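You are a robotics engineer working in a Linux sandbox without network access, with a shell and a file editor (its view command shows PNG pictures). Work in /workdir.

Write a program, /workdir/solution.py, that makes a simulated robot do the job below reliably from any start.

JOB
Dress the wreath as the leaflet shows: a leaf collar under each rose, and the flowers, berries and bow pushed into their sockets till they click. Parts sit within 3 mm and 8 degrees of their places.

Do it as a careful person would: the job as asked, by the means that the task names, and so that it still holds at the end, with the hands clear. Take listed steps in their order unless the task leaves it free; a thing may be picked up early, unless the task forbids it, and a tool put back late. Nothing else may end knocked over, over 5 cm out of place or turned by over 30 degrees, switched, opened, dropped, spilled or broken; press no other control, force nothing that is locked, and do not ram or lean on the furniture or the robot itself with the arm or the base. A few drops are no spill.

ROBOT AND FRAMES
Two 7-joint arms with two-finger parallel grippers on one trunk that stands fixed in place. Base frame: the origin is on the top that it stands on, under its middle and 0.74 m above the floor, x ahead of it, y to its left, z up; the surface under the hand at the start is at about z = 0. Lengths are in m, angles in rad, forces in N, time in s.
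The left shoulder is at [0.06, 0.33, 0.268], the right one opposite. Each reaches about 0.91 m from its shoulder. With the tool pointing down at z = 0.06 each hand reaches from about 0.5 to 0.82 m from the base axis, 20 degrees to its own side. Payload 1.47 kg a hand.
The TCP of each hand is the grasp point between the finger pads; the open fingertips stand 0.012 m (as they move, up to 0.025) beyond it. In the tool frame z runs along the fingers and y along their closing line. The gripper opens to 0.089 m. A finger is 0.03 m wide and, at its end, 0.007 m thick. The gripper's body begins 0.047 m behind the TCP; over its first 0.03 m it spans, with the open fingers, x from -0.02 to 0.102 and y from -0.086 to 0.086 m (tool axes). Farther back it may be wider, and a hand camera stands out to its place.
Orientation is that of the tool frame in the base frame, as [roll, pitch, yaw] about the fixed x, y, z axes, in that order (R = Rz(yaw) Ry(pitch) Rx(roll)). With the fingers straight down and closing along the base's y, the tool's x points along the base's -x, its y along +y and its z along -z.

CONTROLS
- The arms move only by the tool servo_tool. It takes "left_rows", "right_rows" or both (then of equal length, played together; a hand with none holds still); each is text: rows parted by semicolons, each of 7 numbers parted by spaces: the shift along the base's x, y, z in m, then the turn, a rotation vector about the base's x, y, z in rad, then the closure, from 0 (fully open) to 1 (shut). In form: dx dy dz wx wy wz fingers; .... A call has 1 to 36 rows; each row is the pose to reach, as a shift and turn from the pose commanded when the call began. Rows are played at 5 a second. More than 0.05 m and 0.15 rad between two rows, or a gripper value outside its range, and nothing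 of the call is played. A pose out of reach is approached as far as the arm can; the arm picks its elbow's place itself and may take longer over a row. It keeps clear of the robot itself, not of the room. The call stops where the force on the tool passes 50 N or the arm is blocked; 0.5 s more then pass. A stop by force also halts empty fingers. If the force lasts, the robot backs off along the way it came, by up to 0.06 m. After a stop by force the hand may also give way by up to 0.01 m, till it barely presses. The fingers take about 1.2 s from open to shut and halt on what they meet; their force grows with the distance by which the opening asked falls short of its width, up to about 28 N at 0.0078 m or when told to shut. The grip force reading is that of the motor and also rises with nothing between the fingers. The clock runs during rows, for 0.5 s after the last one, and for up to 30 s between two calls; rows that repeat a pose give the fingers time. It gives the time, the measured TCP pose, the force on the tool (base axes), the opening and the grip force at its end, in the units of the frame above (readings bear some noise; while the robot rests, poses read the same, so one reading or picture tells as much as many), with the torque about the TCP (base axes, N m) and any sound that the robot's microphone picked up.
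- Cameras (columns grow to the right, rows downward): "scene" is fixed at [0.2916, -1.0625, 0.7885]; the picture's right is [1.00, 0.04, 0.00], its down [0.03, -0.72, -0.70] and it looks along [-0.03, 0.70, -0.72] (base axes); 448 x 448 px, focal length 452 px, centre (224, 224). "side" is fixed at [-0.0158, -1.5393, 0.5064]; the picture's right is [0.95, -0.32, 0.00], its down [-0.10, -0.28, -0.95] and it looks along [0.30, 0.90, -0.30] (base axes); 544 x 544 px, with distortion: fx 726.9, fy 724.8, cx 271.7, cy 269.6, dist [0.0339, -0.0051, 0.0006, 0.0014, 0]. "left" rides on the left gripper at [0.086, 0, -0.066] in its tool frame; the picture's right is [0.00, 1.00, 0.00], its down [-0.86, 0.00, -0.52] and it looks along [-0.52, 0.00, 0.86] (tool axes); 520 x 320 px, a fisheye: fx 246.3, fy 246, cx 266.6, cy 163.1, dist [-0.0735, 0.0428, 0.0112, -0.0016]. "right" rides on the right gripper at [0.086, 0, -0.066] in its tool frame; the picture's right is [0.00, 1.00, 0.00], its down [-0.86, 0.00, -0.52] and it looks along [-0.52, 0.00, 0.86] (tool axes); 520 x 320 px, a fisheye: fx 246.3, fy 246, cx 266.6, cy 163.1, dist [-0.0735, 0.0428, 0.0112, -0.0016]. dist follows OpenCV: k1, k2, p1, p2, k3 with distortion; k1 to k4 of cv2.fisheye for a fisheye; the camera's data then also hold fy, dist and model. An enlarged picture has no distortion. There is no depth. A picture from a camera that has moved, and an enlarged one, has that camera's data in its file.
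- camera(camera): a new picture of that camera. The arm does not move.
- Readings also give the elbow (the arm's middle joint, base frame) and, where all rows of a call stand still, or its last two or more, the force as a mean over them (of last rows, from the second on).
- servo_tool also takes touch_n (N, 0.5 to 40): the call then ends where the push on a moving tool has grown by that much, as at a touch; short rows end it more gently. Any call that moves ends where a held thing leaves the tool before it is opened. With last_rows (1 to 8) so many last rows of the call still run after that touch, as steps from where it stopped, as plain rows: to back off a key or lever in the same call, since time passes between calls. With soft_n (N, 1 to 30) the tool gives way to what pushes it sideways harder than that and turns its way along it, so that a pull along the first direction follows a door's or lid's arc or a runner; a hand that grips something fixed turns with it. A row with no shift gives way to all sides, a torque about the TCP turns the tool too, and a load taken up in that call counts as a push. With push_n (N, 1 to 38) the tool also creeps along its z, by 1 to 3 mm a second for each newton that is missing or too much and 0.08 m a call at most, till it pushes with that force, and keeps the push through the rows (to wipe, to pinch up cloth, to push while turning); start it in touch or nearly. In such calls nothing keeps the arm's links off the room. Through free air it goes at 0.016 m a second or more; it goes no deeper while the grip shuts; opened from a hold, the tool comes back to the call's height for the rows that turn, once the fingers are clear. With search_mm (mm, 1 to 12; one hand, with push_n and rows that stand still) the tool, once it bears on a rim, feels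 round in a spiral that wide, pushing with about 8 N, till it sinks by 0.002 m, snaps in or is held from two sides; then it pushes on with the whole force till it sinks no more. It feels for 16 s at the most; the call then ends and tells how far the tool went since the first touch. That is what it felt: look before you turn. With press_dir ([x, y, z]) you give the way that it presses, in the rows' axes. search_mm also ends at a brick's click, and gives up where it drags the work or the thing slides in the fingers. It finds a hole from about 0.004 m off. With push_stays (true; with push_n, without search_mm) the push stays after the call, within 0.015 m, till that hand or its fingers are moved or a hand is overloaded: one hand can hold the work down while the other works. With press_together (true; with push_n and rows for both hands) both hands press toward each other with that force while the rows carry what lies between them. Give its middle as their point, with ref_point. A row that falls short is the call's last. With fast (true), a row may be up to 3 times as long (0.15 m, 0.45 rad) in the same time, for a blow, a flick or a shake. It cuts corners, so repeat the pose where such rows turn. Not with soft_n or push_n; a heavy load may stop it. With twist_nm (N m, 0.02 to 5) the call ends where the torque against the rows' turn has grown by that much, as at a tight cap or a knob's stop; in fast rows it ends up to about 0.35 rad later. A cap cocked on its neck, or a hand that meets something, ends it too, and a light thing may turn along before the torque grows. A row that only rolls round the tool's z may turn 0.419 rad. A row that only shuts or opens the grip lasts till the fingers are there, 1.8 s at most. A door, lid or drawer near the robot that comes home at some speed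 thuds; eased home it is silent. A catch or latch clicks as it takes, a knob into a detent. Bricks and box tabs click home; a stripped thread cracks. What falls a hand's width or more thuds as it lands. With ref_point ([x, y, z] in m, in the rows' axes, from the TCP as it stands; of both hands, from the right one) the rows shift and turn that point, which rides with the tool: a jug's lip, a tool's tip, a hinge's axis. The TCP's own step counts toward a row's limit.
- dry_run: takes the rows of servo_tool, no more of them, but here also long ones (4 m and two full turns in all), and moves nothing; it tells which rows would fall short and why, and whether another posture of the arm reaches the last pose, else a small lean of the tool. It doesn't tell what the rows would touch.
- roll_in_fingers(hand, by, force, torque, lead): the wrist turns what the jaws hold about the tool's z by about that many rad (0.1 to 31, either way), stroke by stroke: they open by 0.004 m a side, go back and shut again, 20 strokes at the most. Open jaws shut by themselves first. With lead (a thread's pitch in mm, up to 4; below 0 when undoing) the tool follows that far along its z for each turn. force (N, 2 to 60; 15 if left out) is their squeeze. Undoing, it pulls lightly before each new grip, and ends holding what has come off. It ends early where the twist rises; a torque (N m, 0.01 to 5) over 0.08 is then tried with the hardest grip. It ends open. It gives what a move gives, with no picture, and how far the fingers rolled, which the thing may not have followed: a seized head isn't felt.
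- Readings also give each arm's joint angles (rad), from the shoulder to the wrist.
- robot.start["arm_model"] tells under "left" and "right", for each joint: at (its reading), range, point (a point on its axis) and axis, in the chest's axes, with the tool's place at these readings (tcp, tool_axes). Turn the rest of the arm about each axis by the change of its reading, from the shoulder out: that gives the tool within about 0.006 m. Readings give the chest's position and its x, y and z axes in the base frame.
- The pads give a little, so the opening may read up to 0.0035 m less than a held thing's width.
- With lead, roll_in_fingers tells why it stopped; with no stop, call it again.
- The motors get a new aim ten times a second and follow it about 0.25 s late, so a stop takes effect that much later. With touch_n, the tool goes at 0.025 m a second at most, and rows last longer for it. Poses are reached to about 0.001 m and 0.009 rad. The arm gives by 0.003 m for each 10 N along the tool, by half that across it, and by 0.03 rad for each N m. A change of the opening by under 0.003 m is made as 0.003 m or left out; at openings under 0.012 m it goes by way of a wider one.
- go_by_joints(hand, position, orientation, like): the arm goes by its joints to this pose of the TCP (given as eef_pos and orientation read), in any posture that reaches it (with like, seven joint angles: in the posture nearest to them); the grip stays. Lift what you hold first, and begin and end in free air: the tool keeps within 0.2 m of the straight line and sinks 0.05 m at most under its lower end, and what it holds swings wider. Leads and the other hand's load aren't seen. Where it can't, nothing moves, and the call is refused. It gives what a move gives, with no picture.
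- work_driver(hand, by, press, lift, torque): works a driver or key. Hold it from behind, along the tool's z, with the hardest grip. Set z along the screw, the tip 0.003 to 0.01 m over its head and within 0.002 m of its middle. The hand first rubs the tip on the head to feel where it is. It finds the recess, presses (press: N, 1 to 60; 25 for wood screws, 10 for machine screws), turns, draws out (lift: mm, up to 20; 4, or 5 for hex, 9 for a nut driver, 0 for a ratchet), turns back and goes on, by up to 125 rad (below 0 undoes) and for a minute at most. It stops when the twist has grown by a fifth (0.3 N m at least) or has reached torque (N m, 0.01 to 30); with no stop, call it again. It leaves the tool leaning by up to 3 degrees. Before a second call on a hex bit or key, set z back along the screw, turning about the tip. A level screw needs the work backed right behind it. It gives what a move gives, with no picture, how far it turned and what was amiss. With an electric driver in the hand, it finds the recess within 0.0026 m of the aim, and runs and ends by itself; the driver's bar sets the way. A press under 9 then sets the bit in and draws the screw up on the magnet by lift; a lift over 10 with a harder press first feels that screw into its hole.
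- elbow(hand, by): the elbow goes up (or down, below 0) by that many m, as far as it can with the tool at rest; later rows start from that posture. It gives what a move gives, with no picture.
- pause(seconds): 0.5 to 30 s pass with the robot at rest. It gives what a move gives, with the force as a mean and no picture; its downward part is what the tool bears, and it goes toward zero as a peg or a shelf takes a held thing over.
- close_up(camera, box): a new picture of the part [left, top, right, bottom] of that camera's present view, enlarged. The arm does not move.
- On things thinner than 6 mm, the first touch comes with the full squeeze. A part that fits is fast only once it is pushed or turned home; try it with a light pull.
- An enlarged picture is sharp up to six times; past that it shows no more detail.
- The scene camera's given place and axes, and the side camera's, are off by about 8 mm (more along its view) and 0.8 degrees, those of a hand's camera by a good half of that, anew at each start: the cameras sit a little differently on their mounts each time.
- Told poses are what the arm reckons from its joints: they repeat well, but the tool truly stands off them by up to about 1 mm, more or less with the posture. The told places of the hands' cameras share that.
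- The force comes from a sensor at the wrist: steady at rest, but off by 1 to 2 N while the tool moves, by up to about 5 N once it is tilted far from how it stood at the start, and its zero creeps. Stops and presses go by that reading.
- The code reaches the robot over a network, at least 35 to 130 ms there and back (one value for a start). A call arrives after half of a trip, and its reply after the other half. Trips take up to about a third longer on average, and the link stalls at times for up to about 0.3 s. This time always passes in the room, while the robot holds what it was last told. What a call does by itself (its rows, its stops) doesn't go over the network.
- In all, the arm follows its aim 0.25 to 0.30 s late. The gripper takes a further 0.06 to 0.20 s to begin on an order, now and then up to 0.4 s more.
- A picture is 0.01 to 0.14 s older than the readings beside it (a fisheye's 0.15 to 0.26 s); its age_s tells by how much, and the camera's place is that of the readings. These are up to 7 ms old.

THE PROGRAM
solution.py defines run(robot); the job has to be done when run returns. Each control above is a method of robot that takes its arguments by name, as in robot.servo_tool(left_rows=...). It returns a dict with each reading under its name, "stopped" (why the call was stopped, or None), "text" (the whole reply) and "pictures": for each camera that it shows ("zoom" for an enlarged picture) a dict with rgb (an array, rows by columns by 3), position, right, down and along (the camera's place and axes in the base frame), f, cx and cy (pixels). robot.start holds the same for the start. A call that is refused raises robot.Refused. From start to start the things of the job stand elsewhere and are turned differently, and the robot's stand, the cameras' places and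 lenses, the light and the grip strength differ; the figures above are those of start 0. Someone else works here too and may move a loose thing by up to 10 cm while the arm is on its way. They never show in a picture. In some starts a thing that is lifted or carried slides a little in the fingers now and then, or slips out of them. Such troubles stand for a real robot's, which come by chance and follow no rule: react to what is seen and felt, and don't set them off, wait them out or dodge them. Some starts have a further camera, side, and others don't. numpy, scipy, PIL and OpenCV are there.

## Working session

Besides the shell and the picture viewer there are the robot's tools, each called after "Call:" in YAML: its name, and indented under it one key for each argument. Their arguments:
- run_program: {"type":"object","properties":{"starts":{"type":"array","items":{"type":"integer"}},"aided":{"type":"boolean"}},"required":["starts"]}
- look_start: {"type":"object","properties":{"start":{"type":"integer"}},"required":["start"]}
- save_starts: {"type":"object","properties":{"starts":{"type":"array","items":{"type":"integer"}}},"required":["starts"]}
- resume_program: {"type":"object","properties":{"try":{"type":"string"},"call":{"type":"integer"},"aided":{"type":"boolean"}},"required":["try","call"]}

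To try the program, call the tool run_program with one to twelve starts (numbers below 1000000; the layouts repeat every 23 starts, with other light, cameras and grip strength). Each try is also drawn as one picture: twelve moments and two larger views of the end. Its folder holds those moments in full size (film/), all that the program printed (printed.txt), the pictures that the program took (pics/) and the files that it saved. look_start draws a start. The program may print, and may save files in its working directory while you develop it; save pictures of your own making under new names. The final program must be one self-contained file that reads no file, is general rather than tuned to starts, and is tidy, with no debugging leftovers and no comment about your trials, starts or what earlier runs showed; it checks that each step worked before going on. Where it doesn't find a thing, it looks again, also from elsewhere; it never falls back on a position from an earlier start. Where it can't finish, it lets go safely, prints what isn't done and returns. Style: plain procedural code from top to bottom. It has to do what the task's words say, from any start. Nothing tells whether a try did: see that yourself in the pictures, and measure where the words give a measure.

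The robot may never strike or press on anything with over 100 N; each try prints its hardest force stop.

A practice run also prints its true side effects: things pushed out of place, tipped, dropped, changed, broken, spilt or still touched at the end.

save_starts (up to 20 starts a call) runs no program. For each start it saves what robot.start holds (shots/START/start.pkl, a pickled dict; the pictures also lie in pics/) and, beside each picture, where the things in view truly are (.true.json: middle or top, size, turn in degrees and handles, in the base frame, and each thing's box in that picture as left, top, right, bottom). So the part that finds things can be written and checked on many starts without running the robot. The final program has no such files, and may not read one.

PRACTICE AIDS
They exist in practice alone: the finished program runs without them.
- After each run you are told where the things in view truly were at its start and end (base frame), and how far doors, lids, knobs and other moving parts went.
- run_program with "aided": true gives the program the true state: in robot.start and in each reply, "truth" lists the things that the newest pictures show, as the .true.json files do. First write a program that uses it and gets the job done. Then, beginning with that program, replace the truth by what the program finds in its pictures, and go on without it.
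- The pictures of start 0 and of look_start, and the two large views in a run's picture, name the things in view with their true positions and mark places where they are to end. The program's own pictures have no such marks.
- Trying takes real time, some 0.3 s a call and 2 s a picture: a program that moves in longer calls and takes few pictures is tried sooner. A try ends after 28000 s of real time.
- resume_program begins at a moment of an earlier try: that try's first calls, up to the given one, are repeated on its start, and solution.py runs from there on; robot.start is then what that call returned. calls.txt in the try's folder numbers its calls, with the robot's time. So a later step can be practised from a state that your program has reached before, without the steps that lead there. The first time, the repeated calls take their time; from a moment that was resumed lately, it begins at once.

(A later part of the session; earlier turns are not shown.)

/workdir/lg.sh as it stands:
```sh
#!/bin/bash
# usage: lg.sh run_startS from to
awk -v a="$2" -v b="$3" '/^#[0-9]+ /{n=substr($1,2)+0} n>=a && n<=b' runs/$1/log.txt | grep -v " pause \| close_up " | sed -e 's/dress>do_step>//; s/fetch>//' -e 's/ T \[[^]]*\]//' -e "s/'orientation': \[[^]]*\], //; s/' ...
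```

Call:
run_program:
  starts: [25,27,28,29,30,31]

```text
start 25: the program ran to its end; ended at 2604 s after 1978 calls; force stops 0; side effects: none; picture: runs/024_start25/film.png
truly, at the start (base frame, m): leaf collar middle [0.203, 0.026, 0.016], turned -5.0 degrees; leaf collar middle [0.188, 0.156, 0.016], turned 22.0 degrees; leaf collar middle [0.317, 0.012, 0.016], turned -138.0 degrees; leaf collar middle [0.313, 0.162, 0.016], turned 53.0 degrees; leaf collar middle [0.45, 0.019, 0.016], turned -150.0 degrees; leaf collar middle [0.471, 0.209, 0.016], turned 22.0 degrees; yellow mum middle [0.19, -0.07, 0.031], turned -90.0 degrees; purple rose middle [0.522, -0.503, 0.023], turned -149.0 degrees; berry pick middle [0.341, -0.547, 0.031], turned 75.0 degrees; pink rose middle [0.465, -0.575, 0.034], turned -90.0 degrees; yellow mum middle [0.47, -0.07, 0.031], turned -90.0 degrees; cream rose middle [0.491, -0.686, 0.032], turned -90.0 degrees; berry pick middle [0.308, -0.503, 0.031], turned -87.0 degrees; cream rose middle [0.336, -0.587, 0.032], turned -117.0 degrees; yellow mum middle [0.191, -0.443, 0.029], turned 82.0 degrees; pink rose middle [0.321, -0.663, 0.025], turned -62.0 degrees
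truly, at the end (base frame, m): leaf collar middle [0.451, -0.286, 0.036], turned 3.0 degrees; leaf collar middle [0.443, -0.179, 0.036], turned 38.0 degrees; leaf collar middle [0.268, -0.355, 0.036], turned -158.0 degrees; leaf collar middle [0.253, -0.136, 0.036], turned 53.0 degrees; leaf collar middle [0.376, -0.363, 0.036], turned 164.0 degrees; leaf collar middle [0.353, -0.117, 0.037], turned 27.0 degrees; yellow mum middle [0.19, -0.07, 0.031], turned -90.0 degrees; purple rose middle [0.522, -0.503, 0.023], turned -149.0 degrees; berry pick middle [0.341, -0.547, 0.031], turned 75.0 degrees; pink rose middle [0.376, -0.362, 0.054], turned -150.0 degrees; yellow mum middle [0.47, -0.07, 0.031], turned -90.0 degrees; cream rose middle [0.452, -0.286, 0.054], turned -99.0 degrees; berry pick middle [0.308, -0.503, 0.031], turned -87.0 degrees; cream rose middle [0.336, -0.587, 0.032], turned -117.0 degrees; yellow mum middle [0.191, -0.443, 0.029], turned 82.0 degrees; pink rose middle [0.33, 0.029, 0.032], turned -10.0 degrees
#1979 left over at the dev cap [('cream', 8), ('pink', 10), ('purple', 2), ('purple', 12), ('bow', 0), ('berry', 3), ('berry', 7), ('berry', 11), ('mum', 1), ('mum', 5), ('mum', 9), ('mum', 13)]

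start 27: the program ran to its end; ended at 1601 s after 1009 calls; force stops 0; side effects: none; picture: runs/024_start27/film.png
truly, at the start (base frame, m): leaf collar middle [0.168, 0.005, 0.016], turned 96.0 degrees; leaf collar middle [0.14, 0.143, 0.013], turned 158.0 degrees; leaf collar middle [0.294, -0.009, 0.016], turned -38.0 degrees; leaf collar middle [0.33, 0.152, 0.016], turned -39.0 degrees; leaf collar middle [0.468, 0.02, 0.016], turned -116.0 degrees; leaf collar middle [0.5, 0.139, 0.016], turned 58.0 degrees; yellow mum middle [0.19, -0.07, 0.031], turned -90.0 degrees; purple rose middle [0.458, -0.464, 0.025], turned -172.0 degrees; berry pick middle [0.228, -0.467, 0.031], turned 179.0 degrees; pink rose middle [0.487, -0.592, 0.032], turned -171.0 degrees; yellow mum middle [0.47, -0.07, 0.031], turned -90.0 degrees; cream rose middle [0.508, -0.683, 0.023], turned -85.0 degrees; berry pick middle [0.43, -0.682, 0.031], turned 117.0 degrees; cream rose middle [0.391, -0.586, 0.032], turned 29.0 degrees; yellow mum middle [0.292, -0.62, 0.029], turned -170.0 degrees; pink rose middle [0.38, -0.462, 0.032], turned 119.0 degrees
truly, at the end (base frame, m): leaf collar middle [0.367, -0.366, 0.036], turned 110.0 degrees; leaf collar middle [0.449, -0.188, 0.036], turned 158.0 degrees; leaf collar middle [0.261, -0.351, 0.036], turned -43.0 degrees; leaf collar middle [0.262, -0.131, 0.036], turned -54.0 degrees; leaf collar middle [0.449, -0.296, 0.036], turned -124.0 degrees; leaf collar middle [0.369, -0.118, 0.036], turned 49.0 degrees; yellow mum middle [0.222, -0.313, 0.051], turned -87.0 degrees; purple rose middle [0.262, -0.351, 0.054], turned -12.0 degrees; berry pick middle [0.313, -0.37, 0.053], turned 151.0 degrees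; pink rose middle [0.369, -0.117, 0.054], turned 42.0 degrees; yellow mum middle [0.416, -0.339, 0.051], turned -171.0 degrees; cream rose middle [0.449, -0.188, 0.054], turned 110.0 degrees; berry pick middle [0.461, -0.242, 0.053], turned 38.0 degrees; cream rose middle [0.449, -0.295, 0.054], turned -44.0 degrees; yellow mum middle [0.223, -0.169, 0.051], turned 147.0 degrees; pink rose middle [0.368, -0.366, 0.054], turned 46.0 degrees
#1009 The wreath is dressed.

start 28: the program ran to its end; ended at 1818 s after 1191 calls; force stops 0; side effects: none; picture: runs/024_start28/film.png
truly, at the start (base frame, m): leaf collar middle [0.141, 0.014, 0.013], turned -6.0 degrees; leaf collar middle [0.135, 0.163, 0.012], turned -21.0 degrees; leaf collar middle [0.33, 0.04, 0.016], turned -56.0 degrees; leaf collar middle [0.337, 0.199, 0.016], turned -149.0 degrees; leaf collar middle [0.486, 0.062, 0.016], turned 89.0 degrees; leaf collar middle [0.466, 0.235, 0.013], turned 122.0 degrees; yellow mum middle [0.244, 0.018, 0.029], turned 97.0 degrees; purple rose middle [0.524, -0.489, 0.023], turned 97.0 degrees; berry pick middle [0.362, -0.635, 0.031], turned 77.0 degrees; pink rose middle [0.5, -0.574, 0.032], turned 7.0 degrees; yellow mum middle [0.47, -0.07, 0.031], turned -90.0 degrees; cream rose middle [0.452, -0.706, 0.023], turned -80.0 degrees; berry pick middle [0.15, -0.555, 0.022], turned 144.0 degrees; cream rose middle [0.145, -0.444, 0.023], turned 76.0 degrees; yellow mum middle [0.24, -0.712, 0.02], turned 1.0 degrees; pink rose middle [0.38, -0.485, 0.034], turned -90.0 degrees
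truly, at the end (base frame, m): leaf collar middle [0.261, -0.35, 0.036], turned -33.0 degrees; leaf collar middle [0.448, -0.295, 0.036], turned -32.0 degrees; leaf collar middle [0.449, -0.187, 0.036], turned -43.0 degrees; leaf collar middle [0.261, -0.13, 0.036], turned -121.0 degrees; leaf collar middle [0.367, -0.365, 0.036], turned 98.0 degrees; leaf collar middle [0.367, -0.115, 0.036], turned 121.0 degrees; yellow mum middle [0.222, -0.312, 0.051], turned 89.0 degrees; purple rose middle [0.261, -0.35, 0.054], turned 94.0 degrees; berry pick middle [0.46, -0.24, 0.053], turned -59.0 degrees; pink rose middle [0.368, -0.116, 0.054], turned -18.0 degrees; yellow mum middle [0.416, -0.338, 0.051], turned -159.0 degrees; cream rose middle [0.449, -0.187, 0.054], turned 158.0 degrees; berry pick middle [0.313, -0.369, 0.053], turned 56.0 degrees; cream rose middle [0.448, -0.294, 0.054], turned -86.0 degrees; yellow mum middle [0.222, -0.168, 0.051], turned -162.0 degrees; pink rose middle [0.367, -0.365, 0.054], turned 104.0 degrees
#1191 The wreath is dressed.

start 29: the program ran to its end; ended at 1556 s after 975 calls; force stops 0; side effects: none; picture: runs/024_start29/film.png
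truly, at the start (base frame, m): leaf collar middle [0.202, 0.037, 0.016], turned -178.0 degrees; leaf collar middle [0.203, 0.141, 0.016], turned 24.0 degrees; leaf collar middle [0.295, -0.023, 0.016], turned -92.0 degrees; leaf collar middle [0.35, 0.127, 0.016], turned -82.0 degrees; leaf collar middle [0.451, 0.03, 0.016], turned 162.0 degrees; leaf collar middle [0.473, 0.203, 0.016], turned -73.0 degrees; yellow mum middle [0.172, -0.046, 0.029], turned -86.0 degrees; purple rose middle [0.465, -0.49, 0.034], turned -90.0 degrees; berry pick middle [0.272, -0.715, 0.022], turned 24.0 degrees; pink rose middle [0.465, -0.575, 0.034], turned -90.0 degrees; yellow mum middle [0.47, -0.07, 0.031], turned -90.0 degrees; cream rose middle [0.509, -0.655, 0.023], turned 2.0 degrees; berry pick middle [0.199, -0.654, 0.031], turned 118.0 degrees; cream rose middle [0.38, -0.57, 0.034], turned -90.0 degrees; yellow mum middle [0.231, -0.439, 0.029], turned 67.0 degrees; pink rose middle [0.308, -0.503, 0.025], turned 62.0 degrees
truly, at the end (base frame, m): leaf collar middle [0.45, -0.294, 0.036], turned 165.0 degrees; leaf collar middle [0.449, -0.186, 0.036], turned 24.0 degrees; leaf collar middle [0.263, -0.352, 0.036], turned 89.0 degrees; leaf collar middle [0.262, -0.13, 0.036], turned -87.0 degrees; leaf collar middle [0.369, -0.365, 0.036], turned 172.0 degrees; leaf collar middle [0.367, -0.116, 0.036], turned -63.0 degrees; yellow mum middle [0.418, -0.338, 0.051], turned 165.0 degrees; purple rose middle [0.263, -0.351, 0.054], turned -112.0 degrees; berry pick middle [0.313, -0.112, 0.053], turned 72.0 degrees; pink rose middle [0.368, -0.116, 0.054], turned 173.0 degrees; yellow mum middle [0.223, -0.313, 0.051], turned -177.0 degrees; cream rose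 middle [0.449, -0.186, 0.054], turned -83.0 degrees; berry pick middle [0.461, -0.24, 0.053], turned 48.0 degrees; cream rose middle [0.45, -0.293, 0.054], turned -174.0 degrees; yellow mum middle [0.416, -0.142, 0.051], turned -96.0 degrees; pink rose middle [0.37, -0.365, 0.054], turned -9.0 degrees
#975 The wreath is dressed.

start 30: the program ran to its end; ended at 1992 s after 1258 calls; force stops 0; side effects: none; picture: runs/024_start30/film.png
truly, at the start (base frame, m): leaf collar middle [0.199, 0.018, 0.016], turned -166.0 degrees; leaf collar middle [0.142, 0.142, 0.013], turned 66.0 degrees; leaf collar middle [0.375, 0.024, 0.016], turned 150.0 degrees; leaf collar middle [0.33, 0.152, 0.016], turned -39.0 degrees; leaf collar middle [0.512, 0.054, 0.015], turned 90.0 degrees; leaf collar middle [0.487, 0.17, 0.016], turned -70.0 degrees; yellow mum middle [0.19, -0.07, 0.031], turned -90.0 degrees; purple rose middle [0.465, -0.49, 0.034], turned -90.0 degrees; berry pick middle [0.173, -0.439, 0.031], turned 115.0 degrees; pink rose middle [0.446, -0.556, 0.032], turned -86.0 degrees; yellow mum middle [0.47, -0.07, 0.031], turned -90.0 degrees; cream rose middle [0.486, -0.668, 0.032], turned -179.0 degrees; berry pick middle [0.385, -0.529, 0.027], turned 35.0 degrees; cream rose middle [0.152, -0.588, 0.023], turned -9.0 degrees; yellow mum middle [0.207, -0.504, 0.029], turned 173.0 degrees; pink rose middle [0.38, -0.485, 0.034], turned -91.0 degrees
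truly, at the end (base frame, m): leaf collar middle [0.368, -0.364, 0.036], turned -163.0 degrees; leaf collar middle [0.448, -0.185, 0.036], turned 59.0 degrees; leaf collar middle [0.262, -0.349, 0.036], turned 67.0 degrees; leaf collar middle [0.261, -0.129, 0.036], turned -36.0 degrees; leaf collar middle [0.449, -0.293, 0.036], turned 108.0 degrees; leaf collar middle [0.368, -0.115, 0.036], turned -79.0 degrees; yellow mum middle [0.417, -0.337, 0.051], turned 98.0 degrees; purple rose middle [0.262, -0.35, 0.054], turned -131.0 degrees; berry pick middle [0.314, -0.368, 0.053], turned -153.0 degrees; pink rose middle [0.368, -0.115, 0.054], turned 158.0 degrees; yellow mum middle [0.223, -0.311, 0.051], turned 121.0 degrees; cream rose middle [0.449, -0.185, 0.054], turned 125.0 degrees; berry pick middle [0.313, -0.111, 0.053], turned 11.0 degrees; cream rose middle [0.449, -0.293, 0.054], turned -14.0 degrees; yellow mum middle [0.222, -0.168, 0.051], turned -102.0 degrees; pink rose middle [0.368, -0.364, 0.054], turned 148.0 degrees
#1258 The wreath is dressed.

start 31: the program ran to its end; ended at 1645 s after 1102 calls; force stops 0; side effects: none; picture: runs/024_start31/film.png
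truly, at the start (base frame, m): leaf collar middle [0.189, 0.006, 0.016], turned 82.0 degrees; leaf collar middle [0.167, 0.163, 0.016], turned -147.0 degrees; leaf collar middle [0.33, 0.04, 0.016], turned -56.0 degrees; leaf collar middle [0.31, 0.158, 0.016], turned 168.0 degrees; leaf collar middle [0.456, 0.091, 0.016], turned -8.0 degrees; leaf collar middle [0.448, 0.234, 0.013], turned 100.0 degrees; yellow mum middle [0.19, -0.07, 0.031], turned -90.0 degrees; purple rose middle [0.162, -0.51, 0.032], turned -69.0 degrees; berry pick middle [0.235, -0.492, 0.031], turned -130.0 degrees; pink rose middle [0.509, -0.557, 0.023], turned 91.0 degrees; yellow mum middle [0.47, -0.07, 0.031], turned -90.0 degrees; cream rose middle [0.466, -0.689, 0.032], turned -163.0 degrees; berry pick middle [0.238, -0.711, 0.022], turned -127.0 degrees; cream rose middle [0.38, -0.57, 0.034], turned -90.0 degrees; yellow mum middle [0.307, -0.458, 0.023], turned -173.0 degrees; pink rose middle [0.38, -0.45, 0.032], turned -179.0 degrees
truly, at the end (base frame, m): leaf collar middle [0.368, -0.363, 0.036], turned 78.0 degrees; leaf collar middle [0.448, -0.185, 0.036], turned -155.0 degrees; leaf collar middle [0.261, -0.349, 0.036], turned -44.0 degrees; leaf collar middle [0.26, -0.128, 0.036], turned 178.0 degrees; leaf collar middle [0.448, -0.292, 0.036], turned -5.0 degrees; leaf collar middle [0.367, -0.114, 0.036], turned 112.0 degrees; yellow mum middle [0.416, -0.337, 0.051], turned 151.0 degrees; purple rose middle [0.261, -0.349, 0.054], turned 108.0 degrees; berry pick middle [0.313, -0.368, 0.053], turned -135.0 degrees; pink rose middle [0.367, -0.114, 0.054], turned -16.0 degrees; yellow mum middle [0.222, -0.311, 0.051], turned 101.0 degrees; cream rose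 middle [0.448, -0.185, 0.054], turned 49.0 degrees; berry pick middle [0.312, -0.11, 0.053], turned -89.0 degrees; cream rose middle [0.448, -0.292, 0.054], turned -125.0 degrees; yellow mum middle [0.221, -0.168, 0.051], turned 13.0 degrees; pink rose middle [0.368, -0.363, 0.054], turned 11.0 degrees
#1102 The wreath is dressed.
```

```bash
cd /workdir; grep -v "look\|check\|reached\|probe\|width\|sight" runs/024_start25/out.txt | cut -c1-170 | sed -n 18,130p
```

```text
#178    grasp lean 12 askew 11 room 5.7
#190    socket 12 lean 12
#195 collar in socket 12 at 294 s
#195 collar [189.2 155.7  12. ] 0deg 0.78 0
#220    grasp lean 1 askew 0 room 4.8
#231    socket 8 lean 0
#236 collar in socket 8 at 363 s
#236 collar [471.2 206.7  12. ] 0deg 0.76 0
#254    grasp lean 0 askew 0 room 5.9
#264    socket 10 lean 0
#269 collar in socket 10 at 413 s
#269 cream [ 547.7 -238.8   34. ] 0deg 0.65 0
#285 cream [ 339.2 -591.3   34. ] 0deg 0.74 0
#300    grasp lean 39 askew 40 room 4.2
#303 cream [ 486.2 -675.3   34. ] 0deg 0.76 0
#320    grasp lean 3 askew 0 room 18.2
#348    measured cream moved [-0.4  0.6 -0.2] turned [-1. -3.  0.] contrast [0.82 0.83 0.78] aside [-0.75 -0.5 ]
#352    socket 6 lean 4
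#354    push 10 height -0.1 True
#356 cream in socket 6 at 543 s
#356 pink [ 465.  -575.8   44.4] 7deg 0.79 0
#372    grasp lean 1 askew 0 room 23.8
#399    measured pink moved [-0.5  0.7 -0.2] turned [ 2. -0. -0.] contrast [0.8  0.82 0.79] aside [-0.75 -0.75]
#404    socket 4 lean 2
#406    push 10 height -0.1 True
#409 pink in socket 4 at 612 s
#409 pink [ 327.6 -669.2   31.6] 49deg 0.61 0
#427    grasp lean 14 askew 40 room 2.7
#448    measured pink moved [0.8 0.6 0.9] turned [ 0.  2. -0.] contrast [0.66 0.82 0.64] aside [-0.75 -0.5 ]
#452    socket 10 lean 42
#478    measured pink moved [-0.   0.1  0.1] turned [ 0.  1. -0.] contrast [0.62 0.82 0.64] aside [-0.75 -0.25]
#484    socket 10 lean 43
#510    measured pink moved [ 0.2  0.  -0.2] turned [-0. -0.  0.] contrast [0.65 0.81 0.63] aside [-0.75 -0.5 ]
#516    socket 10 lean 43
#535    laid down, lean 40, tilt 3, height -1.2
#537 pink [330.4  29.7  28.6] 0deg 1.00 0
#553    grasp lean 1 askew 0 room 22.5
#577    measured pink moved [-0.7 -0.  -0.3] turned [-2. -1. -0.] contrast [0.79 0.83 0.83] aside [-0.5 -0.5]
#581    socket 10 lean 2
#613    measured pink moved [0.4 0.  0. ] turned [ 0. -1.  0.] contrast [0.82 0.82 0.8 ] aside [-0.5 -0.5]
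#620    socket 10 lean 2
#652    measured pink moved [-0.1  0.3 -0.3] turned [1. 0. 0.] contrast [0.8  0.82 0.83] aside [-0.5  -0.75]
#659    socket 10 lean 2
#678    laid down, lean 0, tilt 2, height -0.2
#680 pink [330.4  29.7  28.6] 0deg 1.00 0
#697    grasp lean 2 askew 0 room 22.2
#721    measured pink moved [ 0.2  0.5 -0.3] turned [-1. -1. -0.] contrast [0.78 0.83 0.78] aside [-1.  -0.5]
#725    socket 10 lean 2
#757    measured pink moved [-0.2  0.3 -0.1] turned [ 0.  1. -0.] contrast [0.81 0.83 0.81] aside [-1.   -0.75]
#764    socket 10 lean 1
#796    measured pink moved [ 0.   0.2 -0.3] turned [ 1.  0. -0.] contrast [0.81 0.82 0.81] aside [-0.75 -1.  ]
#803    socket 10 lean 0
#822    laid down, lean 0, tilt 0, height -0.2
#824 pink [330.4  29.7  28.6] 0deg 1.00 0
#840    grasp lean 2 askew 0 room 22.4
#864    measured pink moved [ 0.8  0.9 -0.5] turned [ 0.  1. -0.] contrast [0.79 0.83 0.77] aside [-1.   -0.75]
#868    socket 10 lean 1
#900    measured pink moved [-0.7 -0.2  0. ] turned [0. 1. 0.] contrast [0.79 0.83 0.78] aside [-1.   -0.75]
#907    socket 10 lean 2
#939    measured pink moved [ 0.5 -0.3 -0. ] turned [-0. -1.  0.] contrast [0.81 0.82 0.8 ] aside [-0.75 -0.75]
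#946    socket 10 lean 1
#965    laid down, lean 0, tilt 1, height -0.4
#967 pink [330.4  29.7  28.6] 0deg 1.00 0
#984    grasp lean 1 askew 0 room 22.4
#1008    measured pink moved [-0.6  0.4 -0.1] turned [ 0. -1. -0.] contrast [0.77 0.81 0.77] aside [-1.  -0.5]
#1012    socket 10 lean 1
#1044    measured pink moved [ 0.   0.3 -0.3] turned [ 0. -0.  0.] contrast [0.76 0.81 0.77] aside [-1.   -0.75]
#1051    socket 10 lean 1
#1083    measured pink moved [ 0.3 -0.4  0.3] turned [ 0. -0. -0.] contrast [0.8  0.82 0.8 ] aside [-0.75 -0.5 ]
#1090    socket 10 lean 1
#1109    laid down, lean 0, tilt 1, height -0.5
#1111 pink [330.4  29.7  28.6] 0deg 1.00 0
#1127    grasp lean 2 askew 0 room 22.6
#1151    measured pink moved [0.4 0.3 0. ] turned [ 0. -1. -0.] contrast [0.79 0.82 0.79] aside [-1.25 -0.5 ]
#1155    socket 10 lean 1
#1187    measured pink moved [ 0.4  0.3 -0.1] turned [ 1. -0.  0.] contrast [0.79 0.82 0.78] aside [-1.  -0.5]
#1194    socket 10 lean 1
#1226    measured pink moved [ 0.3  0.3 -0.2] turned [ 0. -0. -0.] contrast [0.76 0.81 0.77] aside [-1.25 -0.75]
#1233    socket 10 lean 2
#1252    laid down, lean 0, tilt 2, height -0.6
#1254 pink [330.4  29.7  28.6] 0deg 1.00 0
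#1271    grasp lean 1 askew 0 room 21.9
#1295    measured pink moved [ 0.1  0.4 -0.5] turned [ 0. -1.  0.] contrast [0.78 0.81 0.78] aside [-1.25 -0.5 ]
#1299    socket 10 lean 1
#1331    measured pink moved [-0.2  0.1 -0.1] turned [1. 1. 0.] contrast [0.8  0.81 0.78] aside [-1.  -0.5]
#1338    socket 10 lean 1
#1370    measured pink moved [-0.4 -0.3 -0.1] turned [-1.  1.  0.] contrast [0.77 0.82 0.78] aside [-0.75 -0.25]
#1377    socket 10 lean 0
#1396    laid down, lean 0, tilt 0, height -0.4
#1398 pink [330.4  29.7  28.6] 0deg 1.00 0
#1414    grasp lean 1 askew 0 room 22.9
#1438    measured pink moved [ 0.1  0.2 -0.4] turned [ 2. -0.  0.] contrast [0.8  0.82 0.8 ] aside [-0.5 -0.5]
#1442    socket 10 lean 2
#1474    measured pink moved [-0.   0.6  0. ] turned [0. 0. 0.] contrast [0.8  0.82 0.79] aside [-0.75 -0.5 ]
#1481    socket 10 lean 2
#1513    measured pink moved [ 0.3 -0.3  0.1] turned [-0. -0. -0.] contrast [0.78 0.81 0.78] aside [-0.75 -0.25]
#1520    socket 10 lean 2
#1539    laid down, lean 0, tilt 2, height -0.5
#1541 pink [330.4  29.7  28.6] 0deg 1.00 0
#1557    grasp lean 0 askew 0 room 22.8
#1581    measured pink moved [ 0.2  0.1 -0.3] turned [-1. -0. -0.] contrast [0.76 0.81 0.77] aside [-1.  -0.5]
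#1585    socket 10 lean 1
#1617    measured pink moved [-0.6  1.   0.1] turned [2. 1. 0.] contrast [0.76 0.8  0.76] aside [-1.   -0.25]
#1624    socket 10 lean 2
#1656    measured pink moved [ 0.1 -0.9 -0.3] turned [-1. -1. -0.] contrast [0.79 0.81 0.79] aside [-0.75 -0.5 ]
#1663    socket 10 lean 0
#1682    laid down, lean 0, tilt 0, height -0.2
#1684 pink [330.4  29.7  28.6] 0deg 1.00 0
#1700    grasp lean 1 askew 0 room 22.6
#1724    measured pink moved [-0.1  0.9 -0.3] turned [ 0. -1. -0.] contrast [0.79 0.81 0.8 ] aside [-1.  -0.5]
#1728    socket 10 lean 1
#1760    measured pink moved [-0.5  0.1 -0.1] turned [1. 1. 0.] contrast [0.78 0.81 0.78] aside [-1.   -0.75]
#1767    socket 10 lean 1
```

View /workdir/runs/024_start27/film.png

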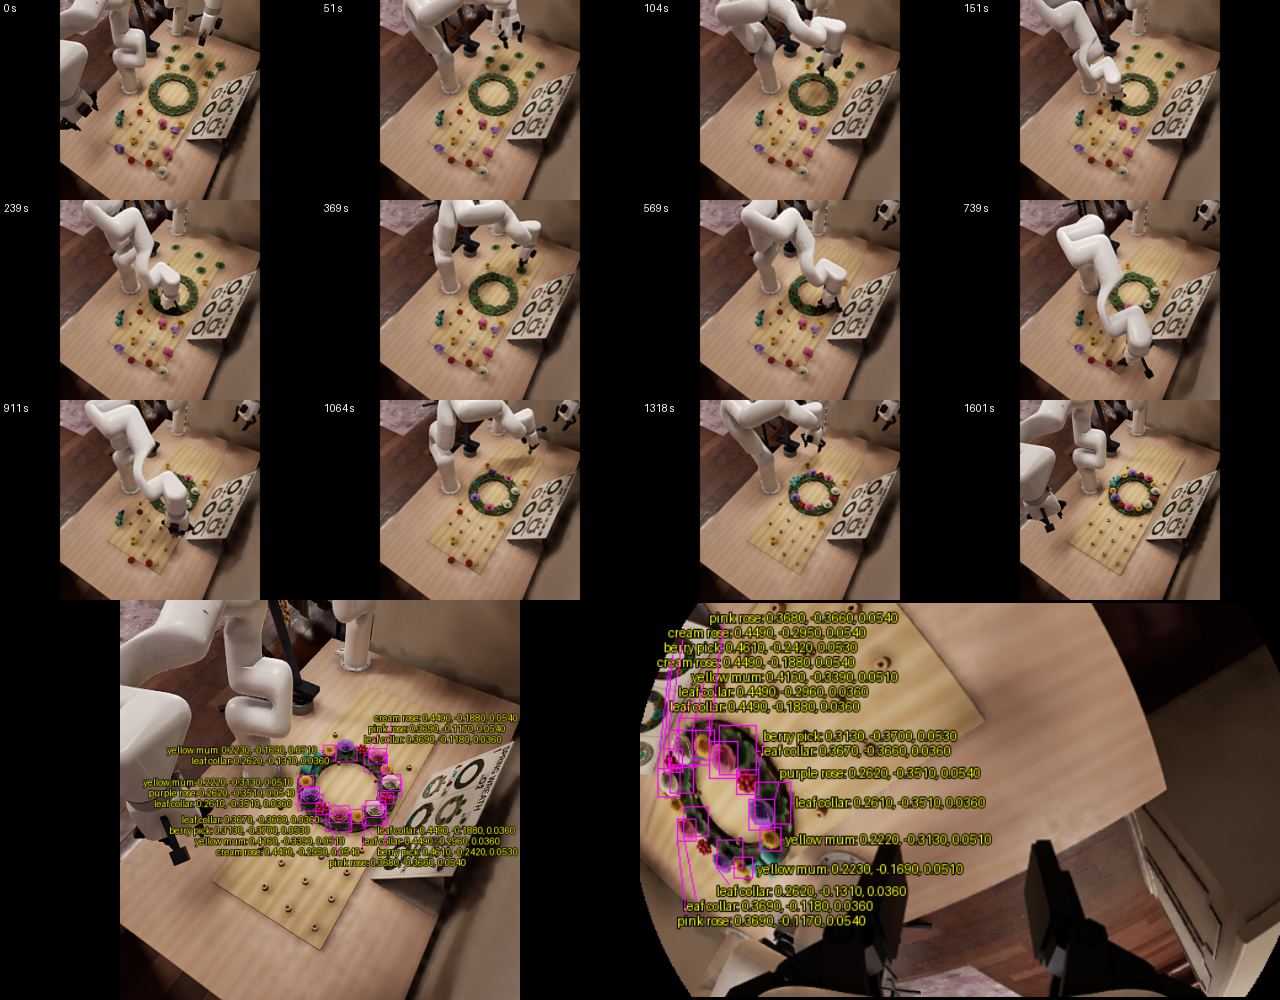

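```bash
cd /workdir && awk '{n=substr($1,2)+0} (n>=60 && n<=270 && /sight|probe|check|socket/) || (n>=280 && n<=590 && /sight|probe|socket|push/)' runs/024_start25/out.txt | cut -c1-120; ./lg.sh 024_start25 262 269 200; cat pics.py
```

```text
#69    sight 2 [-0.4  0.2  0. ]
#85    check 1.06 [0. 0. 0.]
#93    socket 2 lean 12
#94    probe [0. 0.] height -0.2
#98    check 1.01 [1.5 0.  0. ]
#98 collar in socket 2 at 149 s
#102    sight 4 [ 0.2 -0.2  0. ]
#117    check 1.22 [-0.3  0.3  0. ]
#124    socket 4 lean 0
#125    probe [0. 0.] height -0.9
#129    check 1.21 [0. 1. 0.]
#129 collar in socket 4 at 194 s
#133    sight 6 [-0.4  0.1  0. ]
#149    check 1.07 [ 0.5 -0.3  0. ]
#157    socket 6 lean 0
#158    probe [0. 0.] height -1.0
#162    check 1.18 [ 0.  -1.2  0. ]
#162 collar in socket 6 at 242 s
#166    sight 12 [-0.  0.  0.]
#181    check 1.37 [-0.5 -0.3  0. ]
#190    socket 12 lean 12
#191    probe [0. 0.] height -0.7
#195    check 1.31 [0.  0.8 0. ]
#195 collar in socket 12 at 294 s
#199    sight 10 [-0.2 -0.3  0. ]
#205    sight 8 [ 0.3 -0.1  0. ]
#223    check 1.31 [ 0.  -0.5  0. ]
#231    socket 8 lean 0
#232    probe [0. 0.] height -0.7
#236    check 1.22 [-1.  -1.5  0. ]
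#236 collar in socket 8 at 363 s
#242    sight 10 [0.  0.1 0. ]
#257    check 1.3 [-0.2 -0.5  0. ]
#264    socket 10 lean 0
#265    probe [0. 0.] height -0.5
#269    check 1.22 [-0.3 -0.3  0. ]
#269 collar in socket 10 at 413 s
#288    sight 6 [-0.2 -0.   0. ]
#308    sight 6 [ 0.4 -0.1  0. ]
#352    socket 6 lean 4
#353    probe [0. 0.] height 1.0
#354    push 10 height -0.1 True
#356 cream in socket 6 at 543 s
#360    sight 4 [1.9 0.3 0. ]
#404    socket 4 lean 2
#405    probe [0. 0.] height 1.1
#406    push 10 height -0.1 True
#409 pink in socket 4 at 612 s
#413    sight 10 [0.9 0.5 0. ]
#452    socket 10 lean 42
#453    probe [0. 0.] height 11.9
#455    probe [1.5 0. ] height 12.0
#457    probe [-0.7  1.3] height 11.9
#459    probe [-0.8 -1.3] height 11.0
#461    probe [0.8 1.3] height 13.7
#463    probe [-1.5  0. ] height 11.2
#465    probe [ 0.8 -1.3] height 13.6
#481    sight 10 [1.  0.4 0. ]
#484    socket 10 lean 43
#485    probe [0. 0.] height 12.0
#487    probe [1.5 0. ] height 11.9
#489    probe [-0.7  1.3] height 11.6
#491    probe [-0.8 -1.3] height 11.4
#493    probe [0.8 1.3] height 12.0
#495    probe [-1.5  0. ] height 10.8
#497    probe [ 0.8 -1.3] height 12.0
#513    sight 10 [0.2 0.2 0. ]
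#516    socket 10 lean 43
#517    probe [0. 0.] height 11.9
#519    probe [1.5 0. ] height 13.8
#521    probe [-0.7  1.3] height 11.7
#523    probe [-0.8 -1.3] height 10.7
#525    probe [0.8 1.3] height 14.0
#527    probe [-1.5  0. ] height 10.9
#529    probe [ 0.8 -1.3] height 13.6
#541    sight 10 [-0.2 -0.   0. ]
#581    socket 10 lean 2
#582    probe [0. 0.] height 11.3
#584    probe [1.5 0. ] height 12.3
#586    probe [-0.7  1.3] height 14.4
#588    probe [-0.8 -1.3] height 11.2
#590    probe [0.8 1.3] height 12.2
#262 402.8 fit_to_wreath>travel>go go_by_joints {'left', [0.367, -0.115, 0.122], 'like': [0.965, 0.357, 0.0, 1.899, -0.0, 0.886, -1.774]}
    left pos [0.3684, -0.114, 0.1218] rpy [-3.141, 0.002, -2.742] F [-0.2, -0.2, 0.7] w 0.0239 q [0.937, 0.351, 0.028, 1.904, -0.014, 0.885, -1.768]
#263 402.8 fit_to_wreath>travel dry_run {'left': '3 rows, last 0.00001 -0.00003 -0.00540 0 0 0 1.00000'}
#264 406.2 fit_to_wreath>travel servo_tool {'left': '10 rows, last 0 0 -0.04040 0 0 0 1.00000', 'touch_n': 6}
    left pos [0.3672, -0.1155, 0.0822] rpy [-3.141, 0.002, -2.742] F [-0.2, -0.3, 0.8] w 0.0239 q [0.935, 0.417, 0.035, 1.934, -0.023, 0.791, -1.759]
  >>>    socket 10 lean 0
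#265 409.6 fit_to_wreath>insert servo_tool {'left': '14 rows, last 0 0 -0.02050 0 0 0 1.00000', 'touch_n': 4}
    left pos [0.3674, -0.1156, 0.0615] rpy [-3.141, 0.002, -2.742] F [-0.5, 0.2, 1.5] w 0.0239 q [0.932, 0.457, 0.038, 1.941, -0.028, 0.744, -1.756]
  >>>    probe [0. 0.] height -0.5
#266 411.0 fit_to_wreath>let_go>grip>shift servo_tool {'left': '2 rows, last 0 0 0 0 0 0 0.60586'}
    left pos [0.3674, -0.1156, 0.0615] rpy [-3.141, 0.002, -2.742] F [-0.3, -0.2, 0.9] w 0.0347 q [0.932, 0.457, 0.038, 1.941, -0.028, 0.744, -1.756]
#267 412.3 fit_to_wreath>let_go servo_tool {'left': '4 rows, last 0.00001 -0.00003 0.05500 0 0 0 0.60586'}
    left pos [0.3672, -0.1149, 0.117] rpy [-3.14, 0.002, -2.742] F [-0.2, -0.2, 0.5] w 0.0347 q [0.92, 0.36, 0.052, 1.909, -0.026, 0.873, -1.758]
  >>>    check 1.22 [-0.3 -0.3  0. ]
  >>> collar in socket 10 at 413 s
  >>> cream [ 547.7 -238.8   34. ] 0deg 0.65 0
# python pics.py run_startS size cols call... : sheet of the program's pictures, by call number of log.txt
import sys,re,glob
from dv import *
def files(run):
    calls=[int(l.split()[0][1:]) for l in open(f'runs/{run}/log.txt') if re.match(r'#\d+ \S+ \S* ?(close_up|camera) ',l)]
    fs=sorted([f[:-4] for f in glob.glob(f'runs/{run}/pics/*.png') if not f.split('/')[-1].startswith('000_')],key=lambda f:int(f.split('/')[-1].split('_')[0]))
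    assert len(calls)==len(fs),(len(calls),len(fs))
    return dict(zip(calls,fs))
if __name__=='__main__':
    F=files(sys.argv[1]); n=int(sys.argv[2]); rows=[]
    for a in sys.argv[4:]:
        lo,hi=(map(int,a.split('-')) if '-' in a else (int(a),int(a)))
        for c in [c for c in F if lo<=c<=hi]:
            o=pic(F[c])['rgb']; o=cv2.resize(o,(n*o.shape[1]//o.shape[0],n),interpolation=cv2.INTER_AREA); rows.append(label((255*(o/255.)**.7).astype(np.uint8),str(c)))
    sheet(rows,int(sys.argv[3]))
```

```bash
cd /workdir && python pics.py 024_start25 300 4 242 269 360 413 481 513 541 617-620; ./lg.sh 024_start25 451 460 200
```

```text
#451 679.3 fit_to_wreath>travel dry_run {'right': '3 rows, last -0.04488 0.02233 -0.00585 0 0 0 1.00000'}
#452 682.0 fit_to_wreath>travel servo_tool {'right': '10 rows, last 0 0 -0.04085 0 0 0 1.00000', 'touch_n': 6}
    right pos [0.3563, -0.1101, 0.0908] rpy [3.135, 0.736, 2.672] F [0.5, 0.7, 0.4] w 0.0488 q [0.923, -0.058, 0.035, 2.658, -1.154, 0.812, -0.771]
  >>>    socket 10 lean 42
#453 684.1 fit_to_wreath>insert servo_tool {'right': '14 rows, last 0 0 -0.02050 0 0 0 1.00000', 'touch_n': 4}
    right pos [0.3561, -0.1101, 0.083] rpy [3.135, 0.736, 2.672] F [0.4, 1.0, 0.7] w 0.0488 q [0.92, -0.031, 0.035, 2.655, -1.176, 0.801, -0.74]
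    | stopped in row 8 (right hand): the force on the tool changed by as much as was asked; the commanded pose now lies on the row's line, as far along as the tool got
  >>>    probe [0. 0.] height 11.9
#454 684.9 fit_to_wreath>insert servo_tool {'right': '0.00150 -0 0.00806 0 0 0 1.00000'}
    right pos [0.3579, -0.1102, 0.0912] rpy [3.135, 0.736, 2.672] F [0.7, 0.8, 0.3] w 0.0488 q [0.92, -0.058, 0.037, 2.656, -1.154, 0.81, -0.773]
#455 687.0 fit_to_wreath>insert servo_tool {'right': '14 rows, last 0 0 -0.02050 0 0 0 1.00000', 'touch_n': 4}
    right pos [0.357, -0.1099, 0.0831] rpy [3.135, 0.738, 2.672] F [0.5, 0.6, 0.9] w 0.0488 q [0.916, -0.03, 0.037, 2.653, -1.178, 0.801, -0.742]
    | stopped in row 8 (right hand): the force on the tool changed by as much as was asked; the commanded pose now lies on the row's line, as far along as the tool got
  >>>    probe [1.5 0. ] height 12.0
#456 687.7 fit_to_wreath>insert servo_tool {'right': '-0.00225 0.00130 0.00796 0 0 0 1.00000'}
    right pos [0.3557, -0.1082, 0.0906] rpy [3.135, 0.736, 2.672] F [0.7, 0.7, 0.4] w 0.0488 q [0.922, -0.054, 0.044, 2.655, -1.15, 0.813, -0.768]
#457 689.9 fit_to_wreath>insert servo_tool {'right': '14 rows, last 0 0 -0.02050 0 0 0 1.00000', 'touch_n': 4}
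    right pos [0.356, -0.1089, 0.083] rpy [3.135, 0.738, 2.674] F [0.4, 0.6, 1.1] w 0.0488 q [0.916, -0.028, 0.042, 2.653, -1.175, 0.803, -0.74]
    | stopped in row 8 (right hand): the force on the tool changed by as much as was asked; the commanded pose now lies on the row's line, as far along as the tool got
  >>>    probe [-0.7  1.3] height 11.9
#458 690.7 fit_to_wreath>insert servo_tool {'right': '-0 -0.00260 0.00806 0 0 0 1.00000'}
    right pos [0.3554, -0.1116, 0.0904] rpy [3.136, 0.736, 2.674] F [0.5, 0.8, 0.3] w 0.0488 q [0.915, -0.061, 0.042, 2.663, -1.155, 0.81, -0.77]
#459 693.0 fit_to_wreath>insert servo_tool {'right': '14 rows, last 0 0 -0.02050 0 0 0 1.00000', 'touch_n': 4}
    right pos [0.3558, -0.1104, 0.0821] rpy [3.134, 0.737, 2.672] F [0.2, 1.6, -0.3] w 0.0488 q [0.911, -0.03, 0.044, 2.656, -1.178, 0.799, -0.738]
    | stopped in row 9 (right hand): the force on the tool changed by as much as was asked; the commanded pose now lies on the row's line, as far along as the tool got
  >>>    probe [-0.8 -1.3] height 11.0
#460 693.8 fit_to_wreath>insert servo_tool {'right': '0.00150 0.00260 0.00896 0 0 0 1.00000'}
    right pos [0.3569, -0.1086, 0.0919] rpy [3.134, 0.737, 2.672] F [0.7, 0.8, 0.5] w 0.0488 q [0.915, -0.058, 0.047, 2.655, -1.148, 0.813, -0.773]
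```

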